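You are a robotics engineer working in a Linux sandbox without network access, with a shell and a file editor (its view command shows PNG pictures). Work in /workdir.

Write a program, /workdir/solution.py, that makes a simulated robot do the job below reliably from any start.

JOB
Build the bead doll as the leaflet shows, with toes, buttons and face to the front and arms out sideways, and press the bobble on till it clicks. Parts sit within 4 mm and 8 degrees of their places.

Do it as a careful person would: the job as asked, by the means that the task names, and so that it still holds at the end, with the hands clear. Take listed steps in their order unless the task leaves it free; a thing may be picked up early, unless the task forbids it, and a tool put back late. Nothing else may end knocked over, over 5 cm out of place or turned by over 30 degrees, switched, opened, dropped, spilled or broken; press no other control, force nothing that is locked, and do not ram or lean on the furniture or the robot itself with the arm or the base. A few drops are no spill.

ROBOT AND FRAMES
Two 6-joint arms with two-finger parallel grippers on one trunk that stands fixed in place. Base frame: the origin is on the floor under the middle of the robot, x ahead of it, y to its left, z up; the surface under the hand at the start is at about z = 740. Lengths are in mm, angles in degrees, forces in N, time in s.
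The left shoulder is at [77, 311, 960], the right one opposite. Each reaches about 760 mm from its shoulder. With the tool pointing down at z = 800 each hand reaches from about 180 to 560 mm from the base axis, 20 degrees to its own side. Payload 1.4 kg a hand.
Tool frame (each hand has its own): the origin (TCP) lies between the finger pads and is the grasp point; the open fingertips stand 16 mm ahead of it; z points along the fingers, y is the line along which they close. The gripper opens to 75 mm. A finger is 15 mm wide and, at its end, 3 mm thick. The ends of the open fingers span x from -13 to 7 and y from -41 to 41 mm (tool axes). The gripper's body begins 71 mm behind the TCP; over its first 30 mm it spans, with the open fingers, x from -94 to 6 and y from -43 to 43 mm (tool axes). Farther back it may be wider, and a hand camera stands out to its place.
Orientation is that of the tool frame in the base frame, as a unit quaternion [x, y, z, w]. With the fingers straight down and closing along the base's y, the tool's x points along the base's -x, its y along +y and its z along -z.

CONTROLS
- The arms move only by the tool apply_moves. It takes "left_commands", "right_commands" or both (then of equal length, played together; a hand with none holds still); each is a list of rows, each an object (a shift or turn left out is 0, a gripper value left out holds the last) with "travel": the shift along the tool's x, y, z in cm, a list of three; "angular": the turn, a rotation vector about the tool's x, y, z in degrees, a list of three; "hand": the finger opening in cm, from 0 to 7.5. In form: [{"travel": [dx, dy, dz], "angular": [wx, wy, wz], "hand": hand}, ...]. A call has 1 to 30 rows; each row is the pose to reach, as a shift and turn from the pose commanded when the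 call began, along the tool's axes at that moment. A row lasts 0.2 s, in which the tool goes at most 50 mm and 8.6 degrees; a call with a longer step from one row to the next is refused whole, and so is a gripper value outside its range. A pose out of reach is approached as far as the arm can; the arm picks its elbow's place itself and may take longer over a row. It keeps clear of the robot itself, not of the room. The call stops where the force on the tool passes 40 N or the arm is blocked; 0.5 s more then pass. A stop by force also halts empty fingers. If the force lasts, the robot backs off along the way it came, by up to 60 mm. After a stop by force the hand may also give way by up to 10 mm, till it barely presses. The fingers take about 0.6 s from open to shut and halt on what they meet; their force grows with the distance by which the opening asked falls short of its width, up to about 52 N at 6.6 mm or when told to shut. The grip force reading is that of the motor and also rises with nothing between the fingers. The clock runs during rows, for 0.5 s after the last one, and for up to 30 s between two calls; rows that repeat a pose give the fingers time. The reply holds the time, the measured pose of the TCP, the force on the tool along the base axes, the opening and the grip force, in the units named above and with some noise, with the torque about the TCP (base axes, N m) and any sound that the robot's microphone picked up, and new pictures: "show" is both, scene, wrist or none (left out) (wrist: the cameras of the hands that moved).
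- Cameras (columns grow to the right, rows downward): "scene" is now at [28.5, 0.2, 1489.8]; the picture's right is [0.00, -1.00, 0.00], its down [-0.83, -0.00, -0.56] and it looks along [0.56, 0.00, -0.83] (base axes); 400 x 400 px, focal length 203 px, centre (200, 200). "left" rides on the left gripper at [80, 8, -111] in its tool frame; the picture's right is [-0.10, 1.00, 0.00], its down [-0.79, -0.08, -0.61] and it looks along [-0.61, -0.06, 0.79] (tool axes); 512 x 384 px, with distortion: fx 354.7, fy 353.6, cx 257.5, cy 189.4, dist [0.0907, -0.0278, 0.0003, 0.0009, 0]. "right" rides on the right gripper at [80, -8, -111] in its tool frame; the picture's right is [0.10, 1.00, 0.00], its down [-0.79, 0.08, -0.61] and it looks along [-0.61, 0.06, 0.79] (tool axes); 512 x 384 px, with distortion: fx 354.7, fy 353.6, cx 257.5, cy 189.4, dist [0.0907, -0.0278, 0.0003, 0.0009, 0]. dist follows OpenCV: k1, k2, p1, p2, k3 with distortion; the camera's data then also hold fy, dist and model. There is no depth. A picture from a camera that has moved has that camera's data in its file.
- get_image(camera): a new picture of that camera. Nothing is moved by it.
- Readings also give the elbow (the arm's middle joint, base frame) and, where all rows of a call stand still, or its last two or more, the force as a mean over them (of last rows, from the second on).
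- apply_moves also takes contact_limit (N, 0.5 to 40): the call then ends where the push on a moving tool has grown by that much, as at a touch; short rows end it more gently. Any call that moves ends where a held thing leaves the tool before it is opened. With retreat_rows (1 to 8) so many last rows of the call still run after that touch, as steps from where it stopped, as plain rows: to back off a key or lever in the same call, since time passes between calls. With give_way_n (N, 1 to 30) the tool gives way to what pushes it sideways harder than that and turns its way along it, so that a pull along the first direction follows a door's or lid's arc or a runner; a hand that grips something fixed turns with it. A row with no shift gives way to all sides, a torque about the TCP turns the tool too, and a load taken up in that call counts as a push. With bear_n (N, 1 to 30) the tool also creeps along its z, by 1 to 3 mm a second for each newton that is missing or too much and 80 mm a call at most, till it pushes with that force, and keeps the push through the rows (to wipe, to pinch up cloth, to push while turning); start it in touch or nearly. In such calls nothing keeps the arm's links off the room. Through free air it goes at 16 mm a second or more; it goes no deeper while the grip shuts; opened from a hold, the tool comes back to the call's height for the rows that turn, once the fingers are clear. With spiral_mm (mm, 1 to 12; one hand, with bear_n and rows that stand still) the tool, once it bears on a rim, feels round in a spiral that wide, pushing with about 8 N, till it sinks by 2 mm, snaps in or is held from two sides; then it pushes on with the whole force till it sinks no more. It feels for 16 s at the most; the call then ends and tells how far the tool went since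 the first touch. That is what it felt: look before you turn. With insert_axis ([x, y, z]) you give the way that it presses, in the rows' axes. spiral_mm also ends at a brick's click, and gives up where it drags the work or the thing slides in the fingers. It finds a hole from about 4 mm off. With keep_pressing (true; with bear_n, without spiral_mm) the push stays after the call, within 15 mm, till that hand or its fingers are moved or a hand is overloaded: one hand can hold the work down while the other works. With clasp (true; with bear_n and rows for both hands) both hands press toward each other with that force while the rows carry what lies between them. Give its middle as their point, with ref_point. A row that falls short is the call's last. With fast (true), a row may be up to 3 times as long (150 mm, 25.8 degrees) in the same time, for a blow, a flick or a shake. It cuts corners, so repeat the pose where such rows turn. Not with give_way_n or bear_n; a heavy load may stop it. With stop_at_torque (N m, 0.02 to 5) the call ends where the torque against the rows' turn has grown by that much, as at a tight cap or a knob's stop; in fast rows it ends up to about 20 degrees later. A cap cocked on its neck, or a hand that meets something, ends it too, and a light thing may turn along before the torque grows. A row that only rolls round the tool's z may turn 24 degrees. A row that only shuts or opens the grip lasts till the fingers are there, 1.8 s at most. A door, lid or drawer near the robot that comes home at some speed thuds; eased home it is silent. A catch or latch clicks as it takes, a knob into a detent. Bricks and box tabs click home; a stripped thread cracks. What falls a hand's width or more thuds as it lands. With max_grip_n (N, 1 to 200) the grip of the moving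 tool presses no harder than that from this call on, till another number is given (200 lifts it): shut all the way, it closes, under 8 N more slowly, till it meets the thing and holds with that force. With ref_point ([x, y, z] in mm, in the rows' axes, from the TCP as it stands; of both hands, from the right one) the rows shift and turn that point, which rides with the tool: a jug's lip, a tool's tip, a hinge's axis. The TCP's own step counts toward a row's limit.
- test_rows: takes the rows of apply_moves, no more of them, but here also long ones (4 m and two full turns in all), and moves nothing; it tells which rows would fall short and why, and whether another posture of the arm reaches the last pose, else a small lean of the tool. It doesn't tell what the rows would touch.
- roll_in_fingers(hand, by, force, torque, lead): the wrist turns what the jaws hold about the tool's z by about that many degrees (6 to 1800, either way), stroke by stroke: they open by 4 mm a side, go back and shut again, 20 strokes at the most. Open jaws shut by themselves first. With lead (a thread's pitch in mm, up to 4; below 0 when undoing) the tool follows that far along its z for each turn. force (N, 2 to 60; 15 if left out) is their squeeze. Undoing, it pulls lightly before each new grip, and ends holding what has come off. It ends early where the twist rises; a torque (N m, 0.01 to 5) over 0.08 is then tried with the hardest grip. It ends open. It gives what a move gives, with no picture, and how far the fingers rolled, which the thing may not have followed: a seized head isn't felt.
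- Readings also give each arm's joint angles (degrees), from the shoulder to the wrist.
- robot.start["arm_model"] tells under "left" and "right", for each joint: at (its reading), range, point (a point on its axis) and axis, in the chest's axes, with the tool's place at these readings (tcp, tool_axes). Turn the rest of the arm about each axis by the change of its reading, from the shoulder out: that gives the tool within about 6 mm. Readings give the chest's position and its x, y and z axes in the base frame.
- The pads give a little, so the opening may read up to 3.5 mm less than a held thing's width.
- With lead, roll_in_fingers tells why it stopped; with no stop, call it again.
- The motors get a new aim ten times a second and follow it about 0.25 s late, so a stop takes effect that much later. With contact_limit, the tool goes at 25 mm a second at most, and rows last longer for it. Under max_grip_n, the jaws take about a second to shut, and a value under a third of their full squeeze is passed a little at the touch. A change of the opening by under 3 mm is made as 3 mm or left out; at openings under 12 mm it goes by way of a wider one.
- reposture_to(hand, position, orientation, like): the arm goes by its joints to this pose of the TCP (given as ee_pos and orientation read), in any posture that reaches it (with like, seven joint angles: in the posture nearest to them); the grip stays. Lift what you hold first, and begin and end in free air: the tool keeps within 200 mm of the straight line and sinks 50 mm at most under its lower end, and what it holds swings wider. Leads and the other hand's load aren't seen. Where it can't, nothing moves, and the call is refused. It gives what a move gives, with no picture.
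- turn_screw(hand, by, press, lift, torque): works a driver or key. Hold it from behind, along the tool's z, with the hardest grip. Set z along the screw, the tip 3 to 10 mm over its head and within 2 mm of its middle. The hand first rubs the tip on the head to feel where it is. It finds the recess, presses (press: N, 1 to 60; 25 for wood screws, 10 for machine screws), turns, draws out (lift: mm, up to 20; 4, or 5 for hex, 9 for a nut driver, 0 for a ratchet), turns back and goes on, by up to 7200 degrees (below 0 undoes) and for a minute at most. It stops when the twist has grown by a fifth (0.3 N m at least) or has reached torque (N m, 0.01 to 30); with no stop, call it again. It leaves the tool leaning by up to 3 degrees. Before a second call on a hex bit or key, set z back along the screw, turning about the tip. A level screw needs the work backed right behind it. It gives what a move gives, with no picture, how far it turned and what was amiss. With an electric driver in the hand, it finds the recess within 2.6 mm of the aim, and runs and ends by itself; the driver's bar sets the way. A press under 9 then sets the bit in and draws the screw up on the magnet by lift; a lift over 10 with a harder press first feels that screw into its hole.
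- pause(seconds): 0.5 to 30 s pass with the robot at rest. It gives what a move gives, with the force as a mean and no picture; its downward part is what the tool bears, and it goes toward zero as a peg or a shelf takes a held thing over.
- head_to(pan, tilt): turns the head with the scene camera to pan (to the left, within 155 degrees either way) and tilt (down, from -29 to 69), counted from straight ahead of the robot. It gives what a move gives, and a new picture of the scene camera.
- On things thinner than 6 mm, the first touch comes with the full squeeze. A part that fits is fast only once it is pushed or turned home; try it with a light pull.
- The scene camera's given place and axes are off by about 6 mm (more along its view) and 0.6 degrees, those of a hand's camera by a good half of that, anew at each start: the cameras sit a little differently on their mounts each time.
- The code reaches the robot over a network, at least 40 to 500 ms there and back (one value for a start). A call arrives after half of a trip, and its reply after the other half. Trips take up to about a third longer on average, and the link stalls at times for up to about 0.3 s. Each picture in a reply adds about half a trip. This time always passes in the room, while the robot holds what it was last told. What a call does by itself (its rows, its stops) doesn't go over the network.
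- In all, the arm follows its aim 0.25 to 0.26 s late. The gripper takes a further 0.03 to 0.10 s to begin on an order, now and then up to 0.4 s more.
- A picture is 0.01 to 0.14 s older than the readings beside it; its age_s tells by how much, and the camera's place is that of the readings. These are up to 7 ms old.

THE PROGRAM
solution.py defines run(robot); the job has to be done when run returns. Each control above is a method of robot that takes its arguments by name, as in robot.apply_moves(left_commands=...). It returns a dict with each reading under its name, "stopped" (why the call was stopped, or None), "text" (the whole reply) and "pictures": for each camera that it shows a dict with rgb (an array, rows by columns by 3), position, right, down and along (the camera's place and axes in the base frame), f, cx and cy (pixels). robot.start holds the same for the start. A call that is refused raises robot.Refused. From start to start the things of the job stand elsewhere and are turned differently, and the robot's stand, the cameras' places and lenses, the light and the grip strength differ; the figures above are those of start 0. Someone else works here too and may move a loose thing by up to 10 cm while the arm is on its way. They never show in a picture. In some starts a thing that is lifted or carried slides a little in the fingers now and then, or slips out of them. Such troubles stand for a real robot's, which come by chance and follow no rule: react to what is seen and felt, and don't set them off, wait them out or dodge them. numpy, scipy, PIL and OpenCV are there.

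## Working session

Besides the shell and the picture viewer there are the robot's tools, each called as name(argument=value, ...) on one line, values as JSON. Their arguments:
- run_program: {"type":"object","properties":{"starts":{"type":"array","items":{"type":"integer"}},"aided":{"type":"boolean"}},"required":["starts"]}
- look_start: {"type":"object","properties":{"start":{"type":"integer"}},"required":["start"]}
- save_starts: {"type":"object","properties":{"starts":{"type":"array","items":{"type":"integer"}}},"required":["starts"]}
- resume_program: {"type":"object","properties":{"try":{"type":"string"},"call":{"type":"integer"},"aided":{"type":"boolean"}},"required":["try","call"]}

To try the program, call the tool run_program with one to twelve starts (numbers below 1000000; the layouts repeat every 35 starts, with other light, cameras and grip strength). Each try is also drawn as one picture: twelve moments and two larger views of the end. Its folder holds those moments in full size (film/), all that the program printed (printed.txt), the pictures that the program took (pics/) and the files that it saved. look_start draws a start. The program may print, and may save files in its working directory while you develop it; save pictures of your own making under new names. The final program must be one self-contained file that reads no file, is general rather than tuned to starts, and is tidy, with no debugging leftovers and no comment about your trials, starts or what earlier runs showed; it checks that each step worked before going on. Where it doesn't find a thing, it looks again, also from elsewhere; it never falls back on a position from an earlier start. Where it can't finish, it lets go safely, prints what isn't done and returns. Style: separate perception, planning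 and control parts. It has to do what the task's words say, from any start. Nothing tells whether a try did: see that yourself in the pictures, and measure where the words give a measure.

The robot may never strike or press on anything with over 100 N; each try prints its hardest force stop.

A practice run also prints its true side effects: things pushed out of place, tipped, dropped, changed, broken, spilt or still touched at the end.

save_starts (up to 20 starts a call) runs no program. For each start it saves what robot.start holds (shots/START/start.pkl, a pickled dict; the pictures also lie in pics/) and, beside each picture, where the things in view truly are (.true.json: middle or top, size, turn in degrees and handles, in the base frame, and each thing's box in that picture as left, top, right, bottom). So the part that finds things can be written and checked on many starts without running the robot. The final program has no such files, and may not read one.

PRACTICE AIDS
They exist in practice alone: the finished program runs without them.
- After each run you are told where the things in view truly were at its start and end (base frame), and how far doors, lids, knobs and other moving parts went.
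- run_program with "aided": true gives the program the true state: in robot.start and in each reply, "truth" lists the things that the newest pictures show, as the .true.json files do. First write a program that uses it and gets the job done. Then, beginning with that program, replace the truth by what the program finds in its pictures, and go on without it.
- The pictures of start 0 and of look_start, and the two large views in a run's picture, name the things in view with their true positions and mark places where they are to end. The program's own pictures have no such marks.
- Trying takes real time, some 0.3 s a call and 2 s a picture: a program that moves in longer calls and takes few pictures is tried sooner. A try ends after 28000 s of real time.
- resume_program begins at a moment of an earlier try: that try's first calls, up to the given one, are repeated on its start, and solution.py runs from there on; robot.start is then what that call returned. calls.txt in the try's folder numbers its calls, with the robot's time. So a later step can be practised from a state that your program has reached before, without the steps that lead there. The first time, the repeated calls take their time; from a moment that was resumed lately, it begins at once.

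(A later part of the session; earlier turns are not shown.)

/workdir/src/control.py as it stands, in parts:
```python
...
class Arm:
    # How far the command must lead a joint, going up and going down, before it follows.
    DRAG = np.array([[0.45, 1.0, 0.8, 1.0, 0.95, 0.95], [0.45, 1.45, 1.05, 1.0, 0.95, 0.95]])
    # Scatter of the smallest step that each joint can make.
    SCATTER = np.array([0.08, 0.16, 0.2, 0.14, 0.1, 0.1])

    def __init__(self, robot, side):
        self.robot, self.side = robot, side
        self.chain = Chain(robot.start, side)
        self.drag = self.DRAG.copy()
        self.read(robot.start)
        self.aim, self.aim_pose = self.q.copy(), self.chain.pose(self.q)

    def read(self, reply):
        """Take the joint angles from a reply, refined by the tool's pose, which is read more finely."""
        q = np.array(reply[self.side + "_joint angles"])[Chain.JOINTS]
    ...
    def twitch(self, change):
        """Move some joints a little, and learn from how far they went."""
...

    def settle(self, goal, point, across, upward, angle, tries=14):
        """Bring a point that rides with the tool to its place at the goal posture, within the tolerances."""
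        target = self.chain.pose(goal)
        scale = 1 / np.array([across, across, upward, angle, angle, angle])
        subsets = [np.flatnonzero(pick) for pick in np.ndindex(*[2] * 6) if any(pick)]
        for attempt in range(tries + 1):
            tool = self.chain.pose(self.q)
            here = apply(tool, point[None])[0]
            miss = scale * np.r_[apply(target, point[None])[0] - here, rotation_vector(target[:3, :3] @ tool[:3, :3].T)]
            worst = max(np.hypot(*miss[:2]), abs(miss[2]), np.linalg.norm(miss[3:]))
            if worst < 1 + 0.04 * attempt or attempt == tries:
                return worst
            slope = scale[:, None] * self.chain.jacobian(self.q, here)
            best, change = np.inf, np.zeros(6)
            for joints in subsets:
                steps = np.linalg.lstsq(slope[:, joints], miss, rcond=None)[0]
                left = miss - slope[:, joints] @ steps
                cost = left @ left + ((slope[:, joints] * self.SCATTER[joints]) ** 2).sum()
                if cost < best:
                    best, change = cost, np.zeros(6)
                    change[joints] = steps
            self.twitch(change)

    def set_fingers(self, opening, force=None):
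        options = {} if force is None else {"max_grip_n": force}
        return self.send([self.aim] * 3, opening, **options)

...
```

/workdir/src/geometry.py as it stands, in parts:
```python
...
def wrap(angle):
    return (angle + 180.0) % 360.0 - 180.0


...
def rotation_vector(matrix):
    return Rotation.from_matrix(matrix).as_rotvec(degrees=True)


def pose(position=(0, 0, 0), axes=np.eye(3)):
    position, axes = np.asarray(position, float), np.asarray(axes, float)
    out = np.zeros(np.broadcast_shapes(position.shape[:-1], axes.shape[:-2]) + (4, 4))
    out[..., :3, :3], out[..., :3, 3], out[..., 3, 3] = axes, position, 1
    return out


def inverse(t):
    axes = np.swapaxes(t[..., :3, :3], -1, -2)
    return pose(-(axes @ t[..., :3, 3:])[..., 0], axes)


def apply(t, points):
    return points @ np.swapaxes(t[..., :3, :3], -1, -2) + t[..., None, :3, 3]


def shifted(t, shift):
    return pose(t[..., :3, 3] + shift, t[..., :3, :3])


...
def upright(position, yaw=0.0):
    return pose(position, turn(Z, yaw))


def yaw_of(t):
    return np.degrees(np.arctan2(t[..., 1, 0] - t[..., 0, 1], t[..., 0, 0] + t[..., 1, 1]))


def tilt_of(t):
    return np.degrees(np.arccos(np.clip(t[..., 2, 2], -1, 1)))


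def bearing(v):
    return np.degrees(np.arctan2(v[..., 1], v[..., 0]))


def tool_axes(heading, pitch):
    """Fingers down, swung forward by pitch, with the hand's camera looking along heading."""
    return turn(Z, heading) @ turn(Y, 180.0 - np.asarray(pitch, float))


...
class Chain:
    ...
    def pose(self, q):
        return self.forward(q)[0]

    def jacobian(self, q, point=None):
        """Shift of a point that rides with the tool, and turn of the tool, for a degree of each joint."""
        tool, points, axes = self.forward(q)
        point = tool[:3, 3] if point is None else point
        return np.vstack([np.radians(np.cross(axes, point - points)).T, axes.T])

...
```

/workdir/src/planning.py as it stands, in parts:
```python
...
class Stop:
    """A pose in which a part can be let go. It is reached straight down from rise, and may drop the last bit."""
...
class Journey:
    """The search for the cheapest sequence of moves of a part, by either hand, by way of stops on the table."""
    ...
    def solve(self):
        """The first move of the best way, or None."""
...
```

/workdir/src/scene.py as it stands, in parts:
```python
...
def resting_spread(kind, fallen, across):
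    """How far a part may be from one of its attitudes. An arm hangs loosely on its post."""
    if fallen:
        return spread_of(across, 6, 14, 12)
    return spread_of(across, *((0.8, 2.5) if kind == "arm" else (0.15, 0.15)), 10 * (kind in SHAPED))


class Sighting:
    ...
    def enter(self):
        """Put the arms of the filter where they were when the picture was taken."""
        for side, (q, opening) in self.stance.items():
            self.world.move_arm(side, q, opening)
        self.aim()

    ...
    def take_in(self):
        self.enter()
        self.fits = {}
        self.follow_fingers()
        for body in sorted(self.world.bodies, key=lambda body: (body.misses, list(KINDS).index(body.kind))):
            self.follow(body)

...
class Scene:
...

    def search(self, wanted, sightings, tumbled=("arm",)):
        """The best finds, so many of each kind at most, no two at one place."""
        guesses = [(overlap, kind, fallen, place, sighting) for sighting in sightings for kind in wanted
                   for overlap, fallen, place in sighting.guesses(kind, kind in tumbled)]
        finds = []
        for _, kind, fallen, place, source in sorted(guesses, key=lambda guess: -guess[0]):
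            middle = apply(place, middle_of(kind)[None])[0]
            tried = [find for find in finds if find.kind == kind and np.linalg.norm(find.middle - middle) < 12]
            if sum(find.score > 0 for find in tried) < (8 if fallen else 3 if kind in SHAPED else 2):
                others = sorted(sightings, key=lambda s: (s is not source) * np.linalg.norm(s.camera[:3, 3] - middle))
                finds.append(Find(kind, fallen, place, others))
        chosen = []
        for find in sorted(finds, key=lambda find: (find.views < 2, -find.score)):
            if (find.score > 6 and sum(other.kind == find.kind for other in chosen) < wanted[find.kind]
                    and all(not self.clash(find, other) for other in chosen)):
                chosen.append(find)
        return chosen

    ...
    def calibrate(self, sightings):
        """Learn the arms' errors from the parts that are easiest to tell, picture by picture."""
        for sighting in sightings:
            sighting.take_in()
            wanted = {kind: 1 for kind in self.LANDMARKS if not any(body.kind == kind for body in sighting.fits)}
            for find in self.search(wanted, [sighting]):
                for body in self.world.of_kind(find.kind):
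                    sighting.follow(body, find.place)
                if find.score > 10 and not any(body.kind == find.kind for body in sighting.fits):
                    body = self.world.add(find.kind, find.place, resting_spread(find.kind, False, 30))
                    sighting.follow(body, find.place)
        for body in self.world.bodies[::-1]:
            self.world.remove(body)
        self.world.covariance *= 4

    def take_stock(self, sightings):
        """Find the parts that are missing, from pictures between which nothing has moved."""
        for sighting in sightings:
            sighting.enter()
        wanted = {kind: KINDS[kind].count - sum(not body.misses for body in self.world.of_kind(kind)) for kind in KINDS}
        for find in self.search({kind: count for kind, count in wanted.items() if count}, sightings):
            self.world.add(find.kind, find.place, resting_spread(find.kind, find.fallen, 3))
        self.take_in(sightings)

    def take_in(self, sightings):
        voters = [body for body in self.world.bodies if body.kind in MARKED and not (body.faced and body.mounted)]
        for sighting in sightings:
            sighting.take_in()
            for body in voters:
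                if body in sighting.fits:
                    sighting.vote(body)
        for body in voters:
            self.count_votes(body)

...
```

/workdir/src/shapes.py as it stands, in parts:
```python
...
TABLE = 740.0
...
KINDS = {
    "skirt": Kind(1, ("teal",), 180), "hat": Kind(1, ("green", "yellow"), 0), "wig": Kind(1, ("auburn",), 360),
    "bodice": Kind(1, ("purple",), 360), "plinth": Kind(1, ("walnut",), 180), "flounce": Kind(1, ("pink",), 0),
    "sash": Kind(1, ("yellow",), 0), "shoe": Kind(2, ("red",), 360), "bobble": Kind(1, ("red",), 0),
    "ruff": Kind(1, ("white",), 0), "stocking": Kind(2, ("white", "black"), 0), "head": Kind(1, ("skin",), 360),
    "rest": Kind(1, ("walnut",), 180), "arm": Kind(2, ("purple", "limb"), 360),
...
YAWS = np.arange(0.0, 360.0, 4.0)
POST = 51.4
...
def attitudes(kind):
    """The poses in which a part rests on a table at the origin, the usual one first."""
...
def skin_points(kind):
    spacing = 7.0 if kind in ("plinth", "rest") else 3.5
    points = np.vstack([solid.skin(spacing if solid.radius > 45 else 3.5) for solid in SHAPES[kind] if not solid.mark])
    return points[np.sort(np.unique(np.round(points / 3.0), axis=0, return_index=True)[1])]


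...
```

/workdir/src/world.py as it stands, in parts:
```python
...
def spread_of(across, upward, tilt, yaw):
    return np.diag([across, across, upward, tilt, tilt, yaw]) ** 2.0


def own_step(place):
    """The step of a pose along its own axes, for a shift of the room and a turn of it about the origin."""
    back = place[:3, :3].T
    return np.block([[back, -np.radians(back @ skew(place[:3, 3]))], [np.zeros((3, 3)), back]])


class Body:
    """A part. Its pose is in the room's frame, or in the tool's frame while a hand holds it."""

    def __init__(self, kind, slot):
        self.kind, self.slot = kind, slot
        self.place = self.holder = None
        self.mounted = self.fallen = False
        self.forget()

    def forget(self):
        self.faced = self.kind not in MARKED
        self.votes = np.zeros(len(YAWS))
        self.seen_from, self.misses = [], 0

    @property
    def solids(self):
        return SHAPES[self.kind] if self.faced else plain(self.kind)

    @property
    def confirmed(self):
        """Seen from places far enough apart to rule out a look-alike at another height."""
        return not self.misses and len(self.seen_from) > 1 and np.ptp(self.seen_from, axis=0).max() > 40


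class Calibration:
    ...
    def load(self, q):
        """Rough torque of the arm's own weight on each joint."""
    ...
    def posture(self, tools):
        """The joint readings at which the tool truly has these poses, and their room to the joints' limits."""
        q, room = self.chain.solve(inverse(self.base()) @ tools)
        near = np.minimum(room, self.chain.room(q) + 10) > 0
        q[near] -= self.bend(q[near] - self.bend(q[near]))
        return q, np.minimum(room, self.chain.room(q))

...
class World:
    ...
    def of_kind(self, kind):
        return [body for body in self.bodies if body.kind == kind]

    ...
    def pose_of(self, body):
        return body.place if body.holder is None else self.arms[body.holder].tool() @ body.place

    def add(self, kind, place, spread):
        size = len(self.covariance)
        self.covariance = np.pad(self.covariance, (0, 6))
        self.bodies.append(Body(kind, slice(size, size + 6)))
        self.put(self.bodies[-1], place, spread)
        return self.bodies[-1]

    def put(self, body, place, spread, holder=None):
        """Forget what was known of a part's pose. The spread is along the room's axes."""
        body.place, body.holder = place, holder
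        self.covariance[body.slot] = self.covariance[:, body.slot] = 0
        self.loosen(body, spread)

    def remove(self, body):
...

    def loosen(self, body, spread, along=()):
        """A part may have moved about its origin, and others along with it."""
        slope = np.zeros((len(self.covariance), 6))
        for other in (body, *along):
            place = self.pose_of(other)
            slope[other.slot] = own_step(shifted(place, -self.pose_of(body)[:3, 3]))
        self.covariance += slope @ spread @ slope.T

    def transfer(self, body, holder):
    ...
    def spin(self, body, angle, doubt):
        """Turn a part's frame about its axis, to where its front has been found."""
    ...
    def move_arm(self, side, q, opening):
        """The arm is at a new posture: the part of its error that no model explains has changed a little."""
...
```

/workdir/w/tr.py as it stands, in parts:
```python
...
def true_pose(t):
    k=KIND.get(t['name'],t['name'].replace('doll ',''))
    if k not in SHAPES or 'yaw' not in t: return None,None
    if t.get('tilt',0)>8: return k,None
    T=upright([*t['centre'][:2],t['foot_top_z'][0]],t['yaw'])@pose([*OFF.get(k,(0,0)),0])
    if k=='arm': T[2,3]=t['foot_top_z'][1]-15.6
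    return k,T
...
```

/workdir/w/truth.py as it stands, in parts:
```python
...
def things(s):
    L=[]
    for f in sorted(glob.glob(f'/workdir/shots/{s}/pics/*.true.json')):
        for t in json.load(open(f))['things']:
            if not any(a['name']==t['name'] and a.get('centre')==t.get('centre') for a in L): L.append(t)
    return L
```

```bash
cd /workdir; python - <<'E'
s=open('src/world.py').read()
s=s.replace('''    def loosen(self, body, spread, along=()):
        """A part may have moved about its origin, and others along with it."""
        slope = np.zeros((len(self.covariance), 6))
        for other in (body, *along):
            place = self.pose_of(other)
            slope[other.slot] = own_step(shifted(place, -self.pose_of(body)[:3, 3]))
        self.covariance += slope @ spread @ slope.T
''','''    def loosen(self, bodies, spread, frame=None):
        """Some parts may have moved as one, about the first one's origin or along the axes of a frame."""
        frame = pose(self.pose_of(bodies[0])[:3, 3]) if frame is None else frame
        slope = np.zeros((len(self.covariance), 6))
        for body in bodies:
            slope[body.slot] = own_step(inverse(frame) @ self.pose_of(body))
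        self.covariance += slope @ spread @ slope.T
''').replace("        self.loosen(body, spread)\n","        self.loosen([body], spread)\n")
s=s.replace('''    @property
    def confirmed(self):''','''    @property
    def front(self):
        """The likeliest turn from the part's frame to its front."""
        if self.faced:
            return 0.0
        return YAWS[np.where((YAWS % 180 == 0) | (self.kind != "bodice"), self.votes, -np.inf).argmax()]

    @property
    def confirmed(self):''')
open('src/world.py','w').write(s)

s=open('src/scene.py').read()
a=s.index('    def take_stock'); b=s.index('    def take_in(self, sightings)')
s=s[:a]+'''    def wanted(self):
        counts = {kind: KINDS[kind].count - sum(body.mounted or not body.misses or body.holder is not None
                                                for body in self.world.of_kind(kind)) for kind in KINDS}
        return {kind: count for kind, count in counts.items() if count > 0}

    def take_stock(self, sightings, tumbled=()):
        """Find the parts that are missing or have been moved, from pictures between which nothing has moved."""
        for sighting in sightings:
            sighting.enter()
        found = []
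        for find in self.search(self.wanted(), sightings, ("arm", *tumbled)):
            if find.views < 2 and find.score < 10:
                continue
            spread = resting_spread(find.kind, find.fallen, 3)
            lost = [body for body in self.world.of_kind(find.kind) if body.misses and not body.mounted and not body.holder]
            if lost:
                body = min(lost, key=lambda body: np.linalg.norm(body.place[:3, 3] - find.place[:3, 3]))
                self.world.put(body, find.place, spread)
                body.forget()
            else:
                body = self.world.add(find.kind, find.place, spread)
            body.fallen = find.fallen
            found.append(body)
        if found:
            self.take_in(sightings)
        return found

'''+s[b:]
s=s.replace("sighting.take_in()\n            for body in voters:","sighting.take_in()\n            for body in voters:")
s=s.replace("def search(self, wanted, sightings, tumbled=(\"arm\",)):","def search(self, wanted, sightings, tumbled=()):")
open('src/scene.py','w').write(s)

s=open('src/control.py').read()
a=s.index('    def settle'); b=s.index('    def set_fingers')
s=s[:a]+'''    def miss(self, goal, point):
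        """Shift and turn that bring a point that rides with the tool to its place at the goal posture."""
        tool, target = self.chain.pose(self.q), self.chain.pose(goal)
        return np.r_[apply(target, point[None])[0] - apply(tool, point[None])[0],
                     rotation_vector(target[:3, :3] @ tool[:3, :3].T)]

    def step(self, goal, point, across, upward, angle):
        """One twitch towards the goal, with no more joints than are worth their scatter."""
        scale = 1 / np.array([across, across, upward, angle, angle, angle])
        miss = scale * self.miss(goal, point)
        slope = scale[:, None] * self.chain.jacobian((self.q + goal) / 2, apply(self.chain.pose((self.q + goal) / 2), point[None])[0])
        best, change = np.inf, np.zeros(6)
        for joints in self.SUBSETS:
            steps = np.linalg.lstsq(slope[:, joints], miss, rcond=None)[0]
            left = miss - slope[:, joints] @ steps
            cost = left @ left + ((slope[:, joints] * self.SCATTER[joints]) ** 2).sum()
            if cost < best:
                best, change = cost, np.zeros(6)
                change[joints] = steps
        return self.twitch(change)

    def settle(self, goal, point, across, upward, angle, tries=12):
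        """Twitch until the point is at its place within the tolerances; return the miss as a share of them."""
        for attempt in range(tries + 1):
            miss = self.miss(goal, point)
            worst = max(np.hypot(*miss[:2]) / across, abs(miss[2]) / upward, np.linalg.norm(miss[3:]) / angle)
            if worst < 1 + 0.04 * attempt or attempt == tries:
                return worst
            self.step(goal, point, across, upward, angle)

'''+s[b:]
s=s.replace('''0.1, 0.1])

''','''0.1, 0.1])
    SUBSETS = [np.flatnonzero(pick) for pick in np.ndindex(*[2] * 6) if any(pick)]

''',1)
open('src/control.py','w').write(s)
E
cat > src/doll.py <<'E'
from planning import *
# ---- begin
# ======================================================================================
# Planning, part 3: where the parts belong, and where they may be put down on the way
# ======================================================================================
# The leaflet's steps: the part, the part whose peg it goes on, its place there, and the height of the peg's tip.
Step = namedtuple("Step", "kind support sideways height tip")
STEPS = [Step("shoe", "plinth", 15, 15.2, 85), Step("stocking", "plinth", 15, 29.3, 85),
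         Step("skirt", "plinth", 0, 64.3, 85), Step("flounce", "skirt", 0, 39.9, 175),
         Step("sash", "skirt", 0, 54.5, 175), Step("bodice", "skirt", 0, 62.7, 175), Step("arm", "bodice", 27, 19.3, 34.1),
         Step("ruff", "skirt", 0, 97.9, 175), Step("head", "skirt", 0, 104.8, 175), Step("wig", "skirt", 0, 107.5, 175),
         Step("hat", "skirt", 0, 141, 175), Step("bobble", "skirt", 0, 162, 175)]
HOVER = 22.0


class Doll:
    def __init__(self, world):
        self.world = world
        self.plinth = world.of_kind("plinth")[0]
        if self.plinth.place[0, 1] < 0:
            world.spin(self.plinth, 180.0, 2.0)
        self.plinth.mounted = True
        self.table_top = ConvexHull([body.place[:2, 3] for body in world.bodies]).equations

    @property
    def parts(self):
        return [self.plinth] + [body for body in self.world.bodies if body.mounted and body is not self.plinth]

    def seats(self, step):
        """The places for a kind of part, each as a stop."""
        support = self.world.of_kind(step.support)[0]
        to_front = wrap(yaw_of(self.plinth.place) - yaw_of(support.place)) if step.support == "skirt" else 0.0
        signs = (-1, 1) if step.sideways else (0,)
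        turns = [180.0 * (step.kind == "arm" and sign < 0) for sign in signs]
        return [Stop(support.place @ upright((sign * step.sideways, 0, step.height), to_front + angle),
                     step.tip - step.height + HOVER, drop=0 if KINDS[step.kind].period or step.kind == "bobble" else 60,
                     peg=(support, step.tip - step.height)) for sign, angle in zip(signs, turns)]

    def misfit(self, body, seat):
        """How far a part is from a seat: sideways, upwards, in tilt and in yaw."""
        offset = inverse(seat.place) @ self.world.pose_of(body)
        period = KINDS[body.kind].period
        yaw = (yaw_of(offset) + body.front + period / 2) % period - period / 2 if period else 0.0
        return np.hypot(*offset[:2, 3]), offset[2, 3], tilt_of(offset), yaw

    def goals(self, step, body):
        """The seats that no other part has taken, for each way round that the part may sit."""
        taken = [other.place[:3, 3] for other in self.world.of_kind(step.kind) if other.mounted and other is not body]
        turns = (0.0, 180.0) if KINDS[step.kind].period == 180 else (0.0,)
        return [Stop(seat.place @ upright((0, 0, 0), angle - body.front), seat.rise, drop=seat.drop, peg=seat.peg)
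                for seat in self.seats(step) if all(np.linalg.norm(seat.place[:3, 3] - at) > 10 for at in taken)
                for angle in turns]

    def departure(self, body):
        """A part's present pose as a stop, with the height it must be lifted to come off a peg."""
        pegs = [(self.plinth, (-15, 15), 85), *[(rest, (-26, 26), 65) for rest in self.world.of_kind("rest")],
                *[(skirt, (0,), 175) for skirt in self.world.of_kind("skirt")],
                *[(bodice, (-27, 27), 34.1) for bodice in self.world.of_kind("bodice")]]
        if body.kind == "skirt":
            pegs = [(self.plinth, (0,), 85)]
        for support, sideways, tip in pegs:
            x, y, z = (inverse(self.world.pose_of(support)) @ body.place)[:3, 3]
            if support is not body and 5 < z < tip and np.hypot(np.abs(x - np.array(sideways)).min(), y) < 5:
                return Stop(body.place, tip - z + HOVER, peg=(support, tip - z))
        return Stop(body.place, 35.0)

    def spots(self, body, count=5):
        """Free places on the table, spread over where the hands reach well."""
        grid = np.stack(np.meshgrid(np.arange(230.0, 600.0, 15.0), np.arange(-260.0, 400.0, 15.0)), -1).reshape(-1, 2)
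        grid = grid[(grid @ self.table_top[:, :2].T + self.table_top[:, 2]).max(1) < -5]
        others = [apply(other.place, skin_points(other.kind))[:, :2] for other in self.world.bodies
                  if other is not body and not other.holder]
        room = cKDTree(np.vstack(others)).query(grid)[0] - np.linalg.norm(skin_points(body.kind)[:, :2], axis=1).max()
        room = np.minimum(room, np.linalg.norm(grid - self.plinth.place[:2, 3], axis=1) - 100)
        merit, spots = np.where(room > 8, np.minimum(room, 40) - np.abs(grid[:, 0] - 370) / 12, -np.inf), []
        while len(spots) < count and np.isfinite(merit.max()):
            spots.append(grid[merit.argmax()])
            merit[np.linalg.norm(grid - spots[-1], axis=1) < 85] = -np.inf
        return spots

    def lay_bys(self, body):
        """Stops on the table, and on the free posts of the rest, where a part can be gripped anew."""
        kind, stops = body.kind, []
        ways = [(way, 2.0) for way in attitudes(kind)[1:] if 70 < tilt_of(way) < 110] * body.fallen
        ways += [(np.eye(4), 0.0)] * (kind != "arm")
        for spot in self.spots(body):
            for way, cost in ways:
                yaws = np.arange(0.0, 360.0, 30.0) if KINDS[kind].period or cost else [0.0]
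                stops += [Stop(upright((*spot, TABLE), yaw) @ way, 35.0, cost) for yaw in yaws]
        for rest in self.world.of_kind("rest") * (kind == "arm"):
            for post in (rest.place @ pose((x, 0, POST)) for x in (-26, 26)):
                if all(other is body or np.linalg.norm(other.place[:3, 3] - post[:3, 3]) > 10 for other in self.world.bodies):
                    stops += [Stop(post @ upright((0, 0, 0), yaw), 65 - POST + HOVER, 1.0, peg=(rest, 65 - POST))
                              for yaw in np.arange(0.0, 360.0, 20.0)]
        return stops

    def plan(self, body, goals, parking):
        """The next move of a part towards one of the goals: directly if that is easy, else by way of lay-bys."""
        journey = Journey(self.world, body, None if body.holder else self.departure(body), goals, parking)
        move = journey.solve()
        if move is None or move.cost > Journey.LEG + 2:
            journey.add(self.lay_bys(body))
            move = journey.solve()
        return move
E
cat > w/plan.py <<'E'
import sys; sys.path.insert(0,'/workdir/w')
from tr import *
from doll import *
import glob
def setup(n):
    runs=[r for r in glob.glob('/workdir/runs/01[23]_start*') if int(r.split('start')[1])%35==n]
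    L=load(runs[0].split('/')[-1])[2] if runs else things(n)
    W=World(pickle.load(open(f'/workdir/shots/{n}/start.pkl','rb')))
    for t in L:
        k,T=true_pose(t)
        if k=='arm' and T is None:
            T=upright((*t['centre'][:2],TABLE+max(0,t['centre'][2]-748)),t['yaw']+70)@attitudes('arm')[1]
        if T is not None: b=W.add(k,T,spread_of(1,1,1,1)); b.faced=True; b.fallen=tilt_of(T)>20
    if not W.of_kind('rest'):
        a=[b for b in W.of_kind('arm') if not b.fallen][0]; W.add('rest',upright([*(a.place@pose((-26,0,0)))[:2,3],TABLE],yaw_of(a.place)),spread_of(1,1,1,1))
    park={o:W.arms[o].posture(pose([230,470*(1 if o=='left' else -1),1030],tool_axes(20*(1 if o=='left' else -1),10))[None])[0][0] for o in SIDES}
    for o in SIDES: W.move_arm(o,park[o],75)
    return W,park
def hp(T): return f"h{bearing(-T[:3,0]*np.cos(0)+0*T[:3,2]) if False else wrap(bearing(T[:3,1])-90):.0f}p{np.degrees(np.arctan2(-T[2,0],-T[2,2])):.0f}"
if __name__=='__main__':
  for n in map(int,sys.argv[1:]):
    W,park=setup(n); D=Doll(W); out=[]; t0=time.time(); legs=0
    for step in STEPS:
        for b in W.of_kind(step.kind):
            o=[]
            for i in range(5):
                m=D.plan(b,D.goals(step,b),park)
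                if m is None: o.append('NONE'); b.place=D.goals(step,b)[0].place; break
                o.append(f"{m.side[0].upper()}{hp(b.place@m.grip)}>{hp(m.place@m.grip)}"+(f"d{m.drop:.0f}" if m.drop else '')+(f"({m.cost:.0f})" if i==0 else '')); legs+=1
                b.place=m.place; b.fallen=tilt_of(b.place)>25
                if m.stop.peg and m.stop.peg[0].kind!='rest': break
            b.mounted=True
            if len(sys.argv)<4 or len(o)>2 or 'NONE' in o or m.cost>7: out.append(step.kind+':'+','.join(o))
    print(n,f't{time.time()-t0:.0f} legs {legs}',' '.join(out),flush=True)
E
export OMP_NUM_THREADS=1 OPENBLAS_NUM_THREADS=1; python w/plan.py 2 9
```

```text
Traceback (most recent call last):
  File "/workdir/w/plan.py", line 27, in <module>
    m=D.plan(b,D.goals(step,b),park)
  File "/workdir/src/doll.py", line 102, in plan
    journey.add(self.lay_bys(body))
                ~~~~~~~~~~~~^^^^^^
  File "/workdir/src/doll.py", line 84, in lay_bys
    ways = [(way, 2.0) for way in attitudes(kind)[1:] if 70 < tilt_of(way) < 110] * body.fallen
           ~~~~~~~~~~~~~~~~~~~~~~~~~~~~~~~~~~~~~~~~~~~~~~~~~~~~~~~~~~~~~~~~~~~~~~~^~~~~~~~~~~~~
TypeError: can't multiply sequence by non-int of type 'numpy.bool'
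```

```bash
cd /workdir; ls; ls src w runs; wc -l src/*.py
```

```text
pics
runs
shots
solution.py
src
start0
w
runs:
002_start1
004_start0
005_start33
006_start0
007_start0
008_start33
008_start6
009_start0
009_start2
010_start0
010_start2
011_start0
012_start1
012_start2
012_start33
012_start9
013_start42
013_start46
013_start49
013_start53
013_start55
013_start58
013_start61
013_start66

src:
__pycache__
control.py
doll.py
geometry.py
planning.py
scene.py
shapes.py
vision.py
world.py

w:
V.pkl
V2.pkl
__pycache__
a.png
b.png
base.py
boot.py
cand.py
col.py
colstats.pkl
crops.py
crops2.py
ds.py
fing.pkl
fing.py
fing2.py
kerr.py
kerr2.py
kin.py
lay.py
lay2.py
maps.py
par.json
plan.py
q.py
scenes0.png
scenes1.png
scenes2.png
shape.py
sheet.py
sol_survey.py
survey.py
tr.py
truth.py
vis.py
votes.py
xarm.py
zoom.py
  145 src/control.py
  104 src/doll.py
  161 src/geometry.py
  323 src/planning.py
  346 src/scene.py
  220 src/shapes.py
  224 src/vision.py
  255 src/world.py
 1778 total
```

```bash
cd /workdir; cat src/geometry.py src/shapes.py
```

```text
import numpy as np
from scipy.spatial.transform import Rotation
# ---- begin
# ======================================================================================
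# Geometry: poses are 4 x 4 matrices, lengths in mm, angles in degrees
# ======================================================================================
X, Y, Z = np.eye(3)
SIDES = ("left", "right")


def opposite(side):
    return SIDES[side == SIDES[0]]


def unit(v):
    return v / np.linalg.norm(v, axis=-1, keepdims=True)


def wrap(angle):
    return (angle + 180.0) % 360.0 - 180.0


def skew(v):
    return np.cross(np.eye(3), np.asarray(v, float)[..., None, :])


def turn(axis, angle):
    """Rotation matrices about one unit axis."""
    k = skew(axis)
    a = np.radians(angle)[..., None, None]
    return np.eye(3) + np.sin(a) * k + (1 - np.cos(a)) * (k @ k)


def rotation(vector):
    return Rotation.from_rotvec(np.array(vector, float), degrees=True).as_matrix()


def rotation_vector(matrix):
    return Rotation.from_matrix(matrix).as_rotvec(degrees=True)


def pose(position=(0, 0, 0), axes=np.eye(3)):
    position, axes = np.asarray(position, float), np.asarray(axes, float)
    out = np.zeros(np.broadcast_shapes(position.shape[:-1], axes.shape[:-2]) + (4, 4))
    out[..., :3, :3], out[..., :3, 3], out[..., 3, 3] = axes, position, 1
    return out


def inverse(t):
    axes = np.swapaxes(t[..., :3, :3], -1, -2)
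    return pose(-(axes @ t[..., :3, 3:])[..., 0], axes)


def apply(t, points):
    return points @ np.swapaxes(t[..., :3, :3], -1, -2) + t[..., None, :3, 3]


def shifted(t, shift):
    return pose(t[..., :3, 3] + shift, t[..., :3, :3])


def nudged(t, step):
    """The pose after a shift and a turn, both along its own axes."""
    return t @ pose(step[..., :3], rotation(step[..., 3:]))


def step_between(a, b):
    """The inverse of nudged."""
    d = inverse(a) @ b
    return np.concatenate([d[..., :3, 3], rotation_vector(d[..., :3, :3])], -1)


def upright(position, yaw=0.0):
    return pose(position, turn(Z, yaw))


def yaw_of(t):
    return np.degrees(np.arctan2(t[..., 1, 0] - t[..., 0, 1], t[..., 0, 0] + t[..., 1, 1]))


def tilt_of(t):
    return np.degrees(np.arccos(np.clip(t[..., 2, 2], -1, 1)))


def bearing(v):
    return np.degrees(np.arctan2(v[..., 1], v[..., 0]))


def tool_axes(heading, pitch):
    """Fingers down, swung forward by pitch, with the hand's camera looking along heading."""
    return turn(Z, heading) @ turn(Y, 180.0 - np.asarray(pitch, float))


def signed_angle(a, b, axis):
    return np.degrees(np.arctan2(np.cross(a, b) @ axis, (a * b).sum(-1) - (a @ axis) * (b @ axis)))


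class Chain:
    """Kinematics of one arm, for many postures at once."""

    JOINTS = [0, 1, 3, 4, 5, 6]

    def __init__(self, start, side):
        model = start["arm_model"][side]
        chest = pose(start["chest position"], np.transpose(start["chest axes"]))
        self.home = np.array(model["at"])[self.JOINTS]
        self.low, self.high = np.array(model["range"])[self.JOINTS].T
        self.points = apply(chest, np.array(model["point"])[self.JOINTS])
        self.axes = unit(np.array(model["axis"])[self.JOINTS] @ chest[:3, :3].T)
        self.tool = chest @ pose(model["tcp"], rotation(rotation_vector(np.transpose(model["tool_axes"]))))
        self.base = self.points[0]
        self.wrist = self.points[5] + self.axes[5] * ((self.points[4] - self.points[5]) @ self.axes[5])

    def forward(self, q):
        """The tool's pose, and a point on each joint's axis and its direction."""
        q = np.asarray(q, float)
        frame, points, axes = np.eye(4), [], []
        for i, (point, axis) in enumerate(zip(self.points, self.axes)):
            r = turn(axis, q[..., i] - self.home[i])
            frame = frame @ pose(point - r @ point, r)
            points.append(frame[..., :3, :3] @ point + frame[..., :3, 3])
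            axes.append(frame[..., :3, :3] @ axis)
        return frame @ self.tool, np.stack(points, -2), np.stack(axes, -2)

    def pose(self, q):
        return self.forward(q)[0]

    def jacobian(self, q, point=None):
        """Shift of a point that rides with the tool, and turn of the tool, for a degree of each joint."""
        tool, points, axes = self.forward(q)
        point = tool[:3, 3] if point is None else point
        return np.vstack([np.radians(np.cross(axes, point - points)).T, axes.T])

    def solve(self, tool):
        """Joint angles for tool poses, and by how many degrees the elbow is from being stretched out."""
        yaw_axis, pitch_axis, swing_axis, roll_axis = self.axes[[0, 1, 4, 5]]
        motion = tool @ inverse(self.tool)
        wrist = motion[..., :3, :3] @ self.wrist + motion[..., :3, 3]
        yaw = signed_angle(self.wrist - self.base, wrist - self.base, yaw_axis)
        back = turn(yaw_axis, -yaw)
        rest = back @ motion[..., :3, :3]
        pointing = rest @ roll_axis
        sense = np.sign(np.cross(swing_axis, roll_axis) @ pitch_axis)
        swing = sense * np.degrees(np.arcsin(np.clip(pointing @ pitch_axis, -1, 1)) - np.arcsin(roll_axis @ pitch_axis))
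        pitch = signed_angle(roll_axis, pointing, pitch_axis)
        before_roll = turn(pitch_axis, pitch) @ turn(swing_axis, swing)
        roll = signed_angle(swing_axis, (np.swapaxes(before_roll, -1, -2) @ rest) @ swing_axis, roll_axis)
        reach = ((back @ (wrist - self.base)[..., None])[..., 0] + self.base - self.points[1]
                 - turn(pitch_axis, pitch) @ (self.wrist - self.points[3]))
        upper, fore = self.points[2] - self.points[1], self.points[3] - self.points[2]
        cosine = ((reach ** 2).sum(-1) - upper @ upper - fore @ fore) / (2 * np.linalg.norm(upper) * np.linalg.norm(fore))
        bend = np.degrees(np.arccos(np.clip(cosine, -1, 1)))
        elbow = bend - signed_angle(upper, fore, pitch_axis)
        shoulder = signed_angle(upper + turn(pitch_axis, elbow) @ fore, reach, pitch_axis)
        q = self.home + np.stack([yaw, shoulder, elbow, pitch - shoulder - elbow, swing, roll], -1)
        middle = (self.low + self.high) / 2
        return middle + wrap(q - middle), np.where(np.abs(cosine) < 1, bend - 12, -90.0)

    def room(self, q):
        """By how many degrees the joints keep off their limits."""
        return np.minimum(q - self.low, self.high - q).min(-1)
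from geometry import *
from functools import lru_cache
from collections import namedtuple
from scipy.spatial import ConvexHull
# ---- begin
# ======================================================================================
# Shapes: every part is a few convex solids. Its hole runs along z and its front faces -y.
# ======================================================================================
TABLE = 740.0

# A paint is given against the table top, by how magenta, how warm and how bright it is (see log_colour),
# followed by the spread of each. Rivals are paints that are easily mistaken for it.
PAINTS = {
    "red": (0.5, 0.28, -0.6, 0.15, 0.13, 0.5), "auburn": (0.16, 0.32, -0.6, 0.075, 0.12, 0.45),
    "walnut": (0.08, -0.045, -0.85, 0.035, 0.085, 0.35), "white": (0.05, -0.14, 0.2, 0.028, 0.05, 0.45),
    "pink": (0.34, -0.05, 0.0, 0.095, 0.075, 0.42), "purple": (0.51, -0.36, -0.35, 0.125, 0.09, 0.45),
    "skin": (0.066, 0.025, 0.0, 0.025, 0.05, 0.38), "green": (-0.32, -0.28, -0.45, 0.12, 0.075, 0.45),
    "teal": (-0.27, -0.65, -0.45, 0.12, 0.17, 0.45), "yellow": (-0.36, 0.42, -0.2, 0.14, 0.15, 0.42),
    "beech": (-0.007, 0.05, -0.25, 0.04, 0.055, 0.4), "black": (0.04, -0.28, -1.4, 0.06, 0.14, 0.5),
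    "hole": (0.1, -0.2, -1.5, 0.6, 0.6, 0.65), "rose": (0.3, 0.04, -0.2, 0.14, 0.1, 0.5),
    "limb": (0.066, 0.025, -0.1, 0.028, 0.05, 0.38), "table": (0.0, 0.0, 0.0, 0.021, 0.04, 0.32),
}
RIVALS = {"purple": "pink", "pink": "purple", "red": "pink", "limb": "walnut"}
PAINT_NAMES = list(PAINTS)
PAINT_TABLE = np.array(list(PAINTS.values()), np.float32)
BEVELS = unit(np.array([d for d in np.ndindex(3, 3, 3) if d != (1, 1, 1)]) - 1.0)


class Solid:
    """A convex solid of one paint. A mark is a small spot that shows which way a part faces."""

    def __init__(self, paint, corners, mark=False):
        self.paint, self.corners, self.mark = PAINT_NAMES.index(paint), np.asarray(corners, float), mark
        self.planes = np.unique(np.round(ConvexHull(self.corners).equations, 4), axis=0).astype(np.float32)
        self.centre = (self.corners.min(0) + self.corners.max(0)) / 2
        self.radius = np.linalg.norm(self.corners - self.centre, axis=1).max()

    def hit(self, origin, rays):
        """Distance along each ray to the solid, infinite where it misses."""
        found = np.full(len(rays), np.inf)
        offset = self.centre - origin
        near = np.flatnonzero(offset @ offset - (rays @ offset) ** 2 < self.radius ** 2)
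        if len(near):
            slope = rays[near].astype(np.float32) @ self.planes[:, :3].T
            depth = -(self.planes[:, :3] @ origin + self.planes[:, 3]).astype(np.float32)
            with np.errstate(divide="ignore", invalid="ignore"):
                crossing = depth / slope
            enter = np.where(slope < 0, crossing, 0).max(1)
            found[near] = np.where(enter < np.where(slope >= 0, crossing, np.inf).min(1), enter, np.inf)
        return found

    def skin(self, spacing):
        """Points strewn over the surface."""
        low, high = self.corners.min(0), self.corners.max(0)
        grid = np.stack(np.meshgrid(*[np.linspace(a, b, int((b - a) / spacing) + 2) for a, b in zip(low, high)]), -1)
        grid = grid.reshape(-1, 3)
        height = grid @ self.planes[:, :3].T + self.planes[:, 3]
        gap = height.max(1)
        points = (grid - gap[:, None] * self.planes[height.argmax(1), :3])[np.abs(gap) < 0.6 * spacing]
        return np.vstack([self.corners, points])


def lathe(profile, at=(0, 0, 0), sides=32, arc=None):
    a = np.radians(np.linspace(0, 360, sides, endpoint=False) if arc is None else np.linspace(*arc, sides))
    return np.vstack([np.c_[r * np.cos(a), r * np.sin(a), np.full(sides, z)] for r, z in profile]) + at


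def ball(radius, at, low=-0.99, high=0.99, sides=24, rings=11):
    a = np.linspace(np.arcsin(low), np.arcsin(high), rings)
    return lathe(zip(np.cos(a), np.sin(a)), sides=sides) * radius + at


def block(low, high):
    return np.array([np.where(pick, high, low) for pick in np.ndindex(2, 2, 2)], float)


def peg(radius, foot, top, x=0.0):
    return Solid("beech", lathe([(radius, foot), (radius, top - 3.5), (0.7, top)], (x, 0, 0), 16))


def hole(height, radius=3.4, x=0.0):
    return Solid("hole", lathe([(radius, height - 0.15), (radius, height + 0.15)], (x, 0, 0), 16))


def limb(a, b, radius):
    return Solid("limb", np.vstack([ball(radius, end, sides=12, rings=7) for end in (a, b)]))


def spot(paint, size, radius, angle, height):
    """A mark on a round part, at an angle from its front."""
    return Solid(paint, apply(upright((0, 0, height), angle), ball(size, (0, -radius, 0), sides=10, rings=5)), True)


def part_shapes():
    both = (-1, 1)
    petals = np.radians(np.arange(30, 390, 60))
    return {
        "plinth": [Solid("walnut", lathe([(54.8, 0), (54.8, 8.1)], sides=48)),
                   Solid("walnut", lathe([(50.1, 8.1), (50.1, 14.4), (48.7, 15.2)], sides=48)),
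                   *[peg(2.9, 15.2, 85, 15 * s) for s in both]],
        "rest": [Solid("walnut", block((-64.3, -24.4, 0), (64.3, 24.4, 9))),
                 *[Solid("beech", lathe([(4.45, 9), (4.45, 51.4)], (26 * s, 0, 0), 16)) for s in both],
                 *[peg(2.6, 51.4, 65, 26 * s) for s in both]],
        "shoe": [Solid("red", lathe([(10.2, 0), (10.2, 12.7), (8.7, 14.1)])),
                 Solid("red", ball((9.5, 12.2, 7.4), (0, -17.5, 3.8), low=-0.5)), hole(14.1, 3.6),
                 spot("yellow", (2.8, 2.8, 1.5), 18.4, 0, 11.7)],
        "stocking": [Solid("white", lathe([(9, 0), (9, 34.4), (8.4, 35)], sides=24)), hole(35), hole(0),
                     *[Solid("black", lathe([(9.1, z), (9.1, z + 3.4)], sides=24)) for z in (3.3, 11.3, 19.3, 27.3)]],
        "skirt": [Solid("teal", lathe([(28.75, 0), (28.75, 11.3), (19.9, 39), (16.7, 39.9)])), peg(2.9, 39.9, 175),
                  Solid("white", lathe([(29.05, 3.2), (29.05, 7.2)])),
                  *[spot("white", (2, 1.2, 2), 24.9 - 1.1 * np.cos(a), face + 11.3 * np.sin(a), 24 + 4.9 * np.cos(a))
                    for a in petals for face in (0, 180)]],
        "flounce": [Solid("pink", lathe([(24.85, 0), (24.85, 7.5), (15.2, 14.3), (11.4, 14.6)])), hole(14.6, 4)],
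        "sash": [Solid("yellow", lathe([(14.2, 0), (14.2, 6.8), (12.7, 8.2)])), hole(8.2)],
        "bodice": [Solid("purple", lathe([(13.1, 0), (15.25, 14.6), (15.4, 32.3), (12.7, 35.2)])),
                   Solid("purple", block((-31, -4.45, 13.8), (31, 4.45, 19.3))), hole(35.2),
                   *[peg(2.6, 19.3, 34.1, 27 * s) for s in both],
                   *[spot("white", 2.1, r, 0, z) for r, z in ((14, 8.8), (15, 17.7), (15, 26.6))]],
        "arm": [Solid("purple", ball(9.6, (0, 0, 7.4), -0.77, 0.77)), hole(14.8, 3.2), hole(0, 3.2),
                limb((11.1, 0, 5.3), (16.5, 0, -6.5), 4.2), limb((16.5, 0, -6.5), (20.5, 0, -30.8), 4.2),
                Solid("limb", ball(5.3, (20.6, 0, -32.5), sides=16, rings=7))],
        "ruff": [Solid("white", lathe([(18.9, 0), (20.6, 4.7), (19.2, 6.9)])), hole(6.9)],
        "head": [Solid("skin", ball(19, (0, 0, 15.8), -0.83, 0.84, 32, 13)), hole(31.7),
                 *[spot("black", (1.7, 1.3, 2.2), 18.4, 19 * s, 17.2) for s in both],
                 *[spot("rose", 1.9, 18.3, 32 * s, 12) for s in both], spot("red", (3, 1.2, 1.3), 17.6, 0, 9.3)],
        "wig": [Solid("auburn", lathe([(22.4, 18.2), (18.9, 27), (11.8, 33.3)])),
                Solid("auburn", lathe([(24, 0), (22.4, 18.2)], sides=22, arc=(-24, 204))), hole(33.3),
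                *[Solid("auburn", ball((2.7, 2.7, 9.6), (20.4 * s, -11.7, 9.1), sides=12, rings=7)) for s in both]],
        "hat": [Solid("green", lathe([(27, 0), (27, 1.8), (14.5, 4)])),
                Solid("green", lathe([(14.5, 1.8), (14.5, 13.3), (12.4, 15.5)])),
                Solid("yellow", lathe([(15.1, 2), (15.1, 7.5)])), hole(15.5)],
        "bobble": [Solid("red", ball(9.7, (0, 0, 8.5), -0.875, 0.995, 32, 13))],
    }


SHAPES = part_shapes()

# How many there are of each kind, the paints of its bulk, and the turn after which it looks the same again
# (0: any). Kinds that are easily told apart come first.
Kind = namedtuple("Kind", "count paints period")
KINDS = {
    "skirt": Kind(1, ("teal",), 180), "hat": Kind(1, ("green", "yellow"), 0), "wig": Kind(1, ("auburn",), 360),
    "bodice": Kind(1, ("purple",), 360), "plinth": Kind(1, ("walnut",), 180), "flounce": Kind(1, ("pink",), 0),
    "sash": Kind(1, ("yellow",), 0), "shoe": Kind(2, ("red",), 360), "bobble": Kind(1, ("red",), 0),
    "ruff": Kind(1, ("white",), 0), "stocking": Kind(2, ("white", "black"), 0), "head": Kind(1, ("skin",), 360),
    "rest": Kind(1, ("walnut",), 180), "arm": Kind(2, ("purple", "limb"), 360),
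}
MARKED = ("plinth", "skirt", "bodice", "head", "wig")
SHAPED = ("wig", "bodice", "shoe", "rest", "arm")
YAWS = np.arange(0.0, 360.0, 4.0)
POST = 51.4


@lru_cache(None)
def bulk(kind):
    return [solid for solid in SHAPES[kind] if PAINT_NAMES[solid.paint] in KINDS[kind].paints and not solid.mark]


@lru_cache(None)
def plain(kind):
    """What can be fitted of a part while it is not known which way it faces."""
    return bulk(kind) if kind in ("plinth", "skirt") else [solid for solid in SHAPES[kind] if not solid.mark]


@lru_cache(None)
def middle_of(kind):
    return np.average([solid.centre for solid in bulk(kind)], axis=0,
                      weights=[ConvexHull(solid.corners).volume for solid in bulk(kind)])


@lru_cache(None)
def attitudes(kind):
    """The poses in which a part rests on a table at the origin, the usual one first."""
    found = [pose(Z * POST * (kind == "arm"))]
    if kind in ("plinth", "rest"):
        return found
    planes = ConvexHull(np.vstack([solid.corners for solid in SHAPES[kind] if not solid.mark])).equations
    heights = -(planes[:, :3] @ middle_of(kind) + planes[:, 3])
    feet = middle_of(kind) + heights[:, None] * planes[:, :3]
    stable = (feet @ planes[:, :3].T + planes[:, 3]).max(1) < 0.1
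    for plane in planes[stable][np.argsort(heights[stable])]:
        ups = np.array([place[2, :3] for place in found])
        if kind in SHAPED:
            apart = np.arccos(np.clip(ups @ -plane[:3], -1, 1))
        else:
            apart = np.abs(np.arccos(ups[:, 2]) - np.arccos(np.clip(-plane[2], -1, 1)))
        if apart.min() > 0.75 and -plane[3] < 50:
            axes = Rotation.align_vectors([Z], [-plane[:3]])[0].as_matrix()
            found.append(pose(-plane[3] * Z - axes @ middle_of(kind) * [1, 1, 0], axes))
    return found


@lru_cache(None)
def skin_points(kind):
    spacing = 7.0 if kind in ("plinth", "rest") else 3.5
    points = np.vstack([solid.skin(spacing if solid.radius > 45 else 3.5) for solid in SHAPES[kind] if not solid.mark])
    return points[np.sort(np.unique(np.round(points / 3.0), axis=0, return_index=True)[1])]


# The hand, in the tool's frame. A finger is given by sections: z, x from, x to, y from, y to.
OPEN = 75.0
FINGER = ((15.7, -6.0, 5.8, 0.0, 2.9), (-11.1, -29.5, 5.8, 0.75, 7.2), (-62.0, -76.0, 6.2, 4.15, 27.3))
CAMERA_BOX = {"left": (87.0, 8.0, -120.0), "right": (87.0, -8.0, -120.0)}


def finger_corners(lower, upper):
    return np.array([(x, y, section[0]) for section in (lower, upper) for x in section[1:3] for y in section[3:]])


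@lru_cache(64)
def finger_shape(opening):
    return [Solid("black", (finger_corners(*FINGER[i:i + 2]) + Y * opening / 2) * [1, sign, 1])
            for sign in (-1, 1) for i in (0, 1)]


@lru_cache(64)
def palm_shape(opening):
    half = opening / 2 + 28
    return [Solid("black", block((-97, -half, -84), (9, half, -66))),
            Solid("black", lathe([(30, -200), (30, -84)], (-44, 0, 0), 12))]
```

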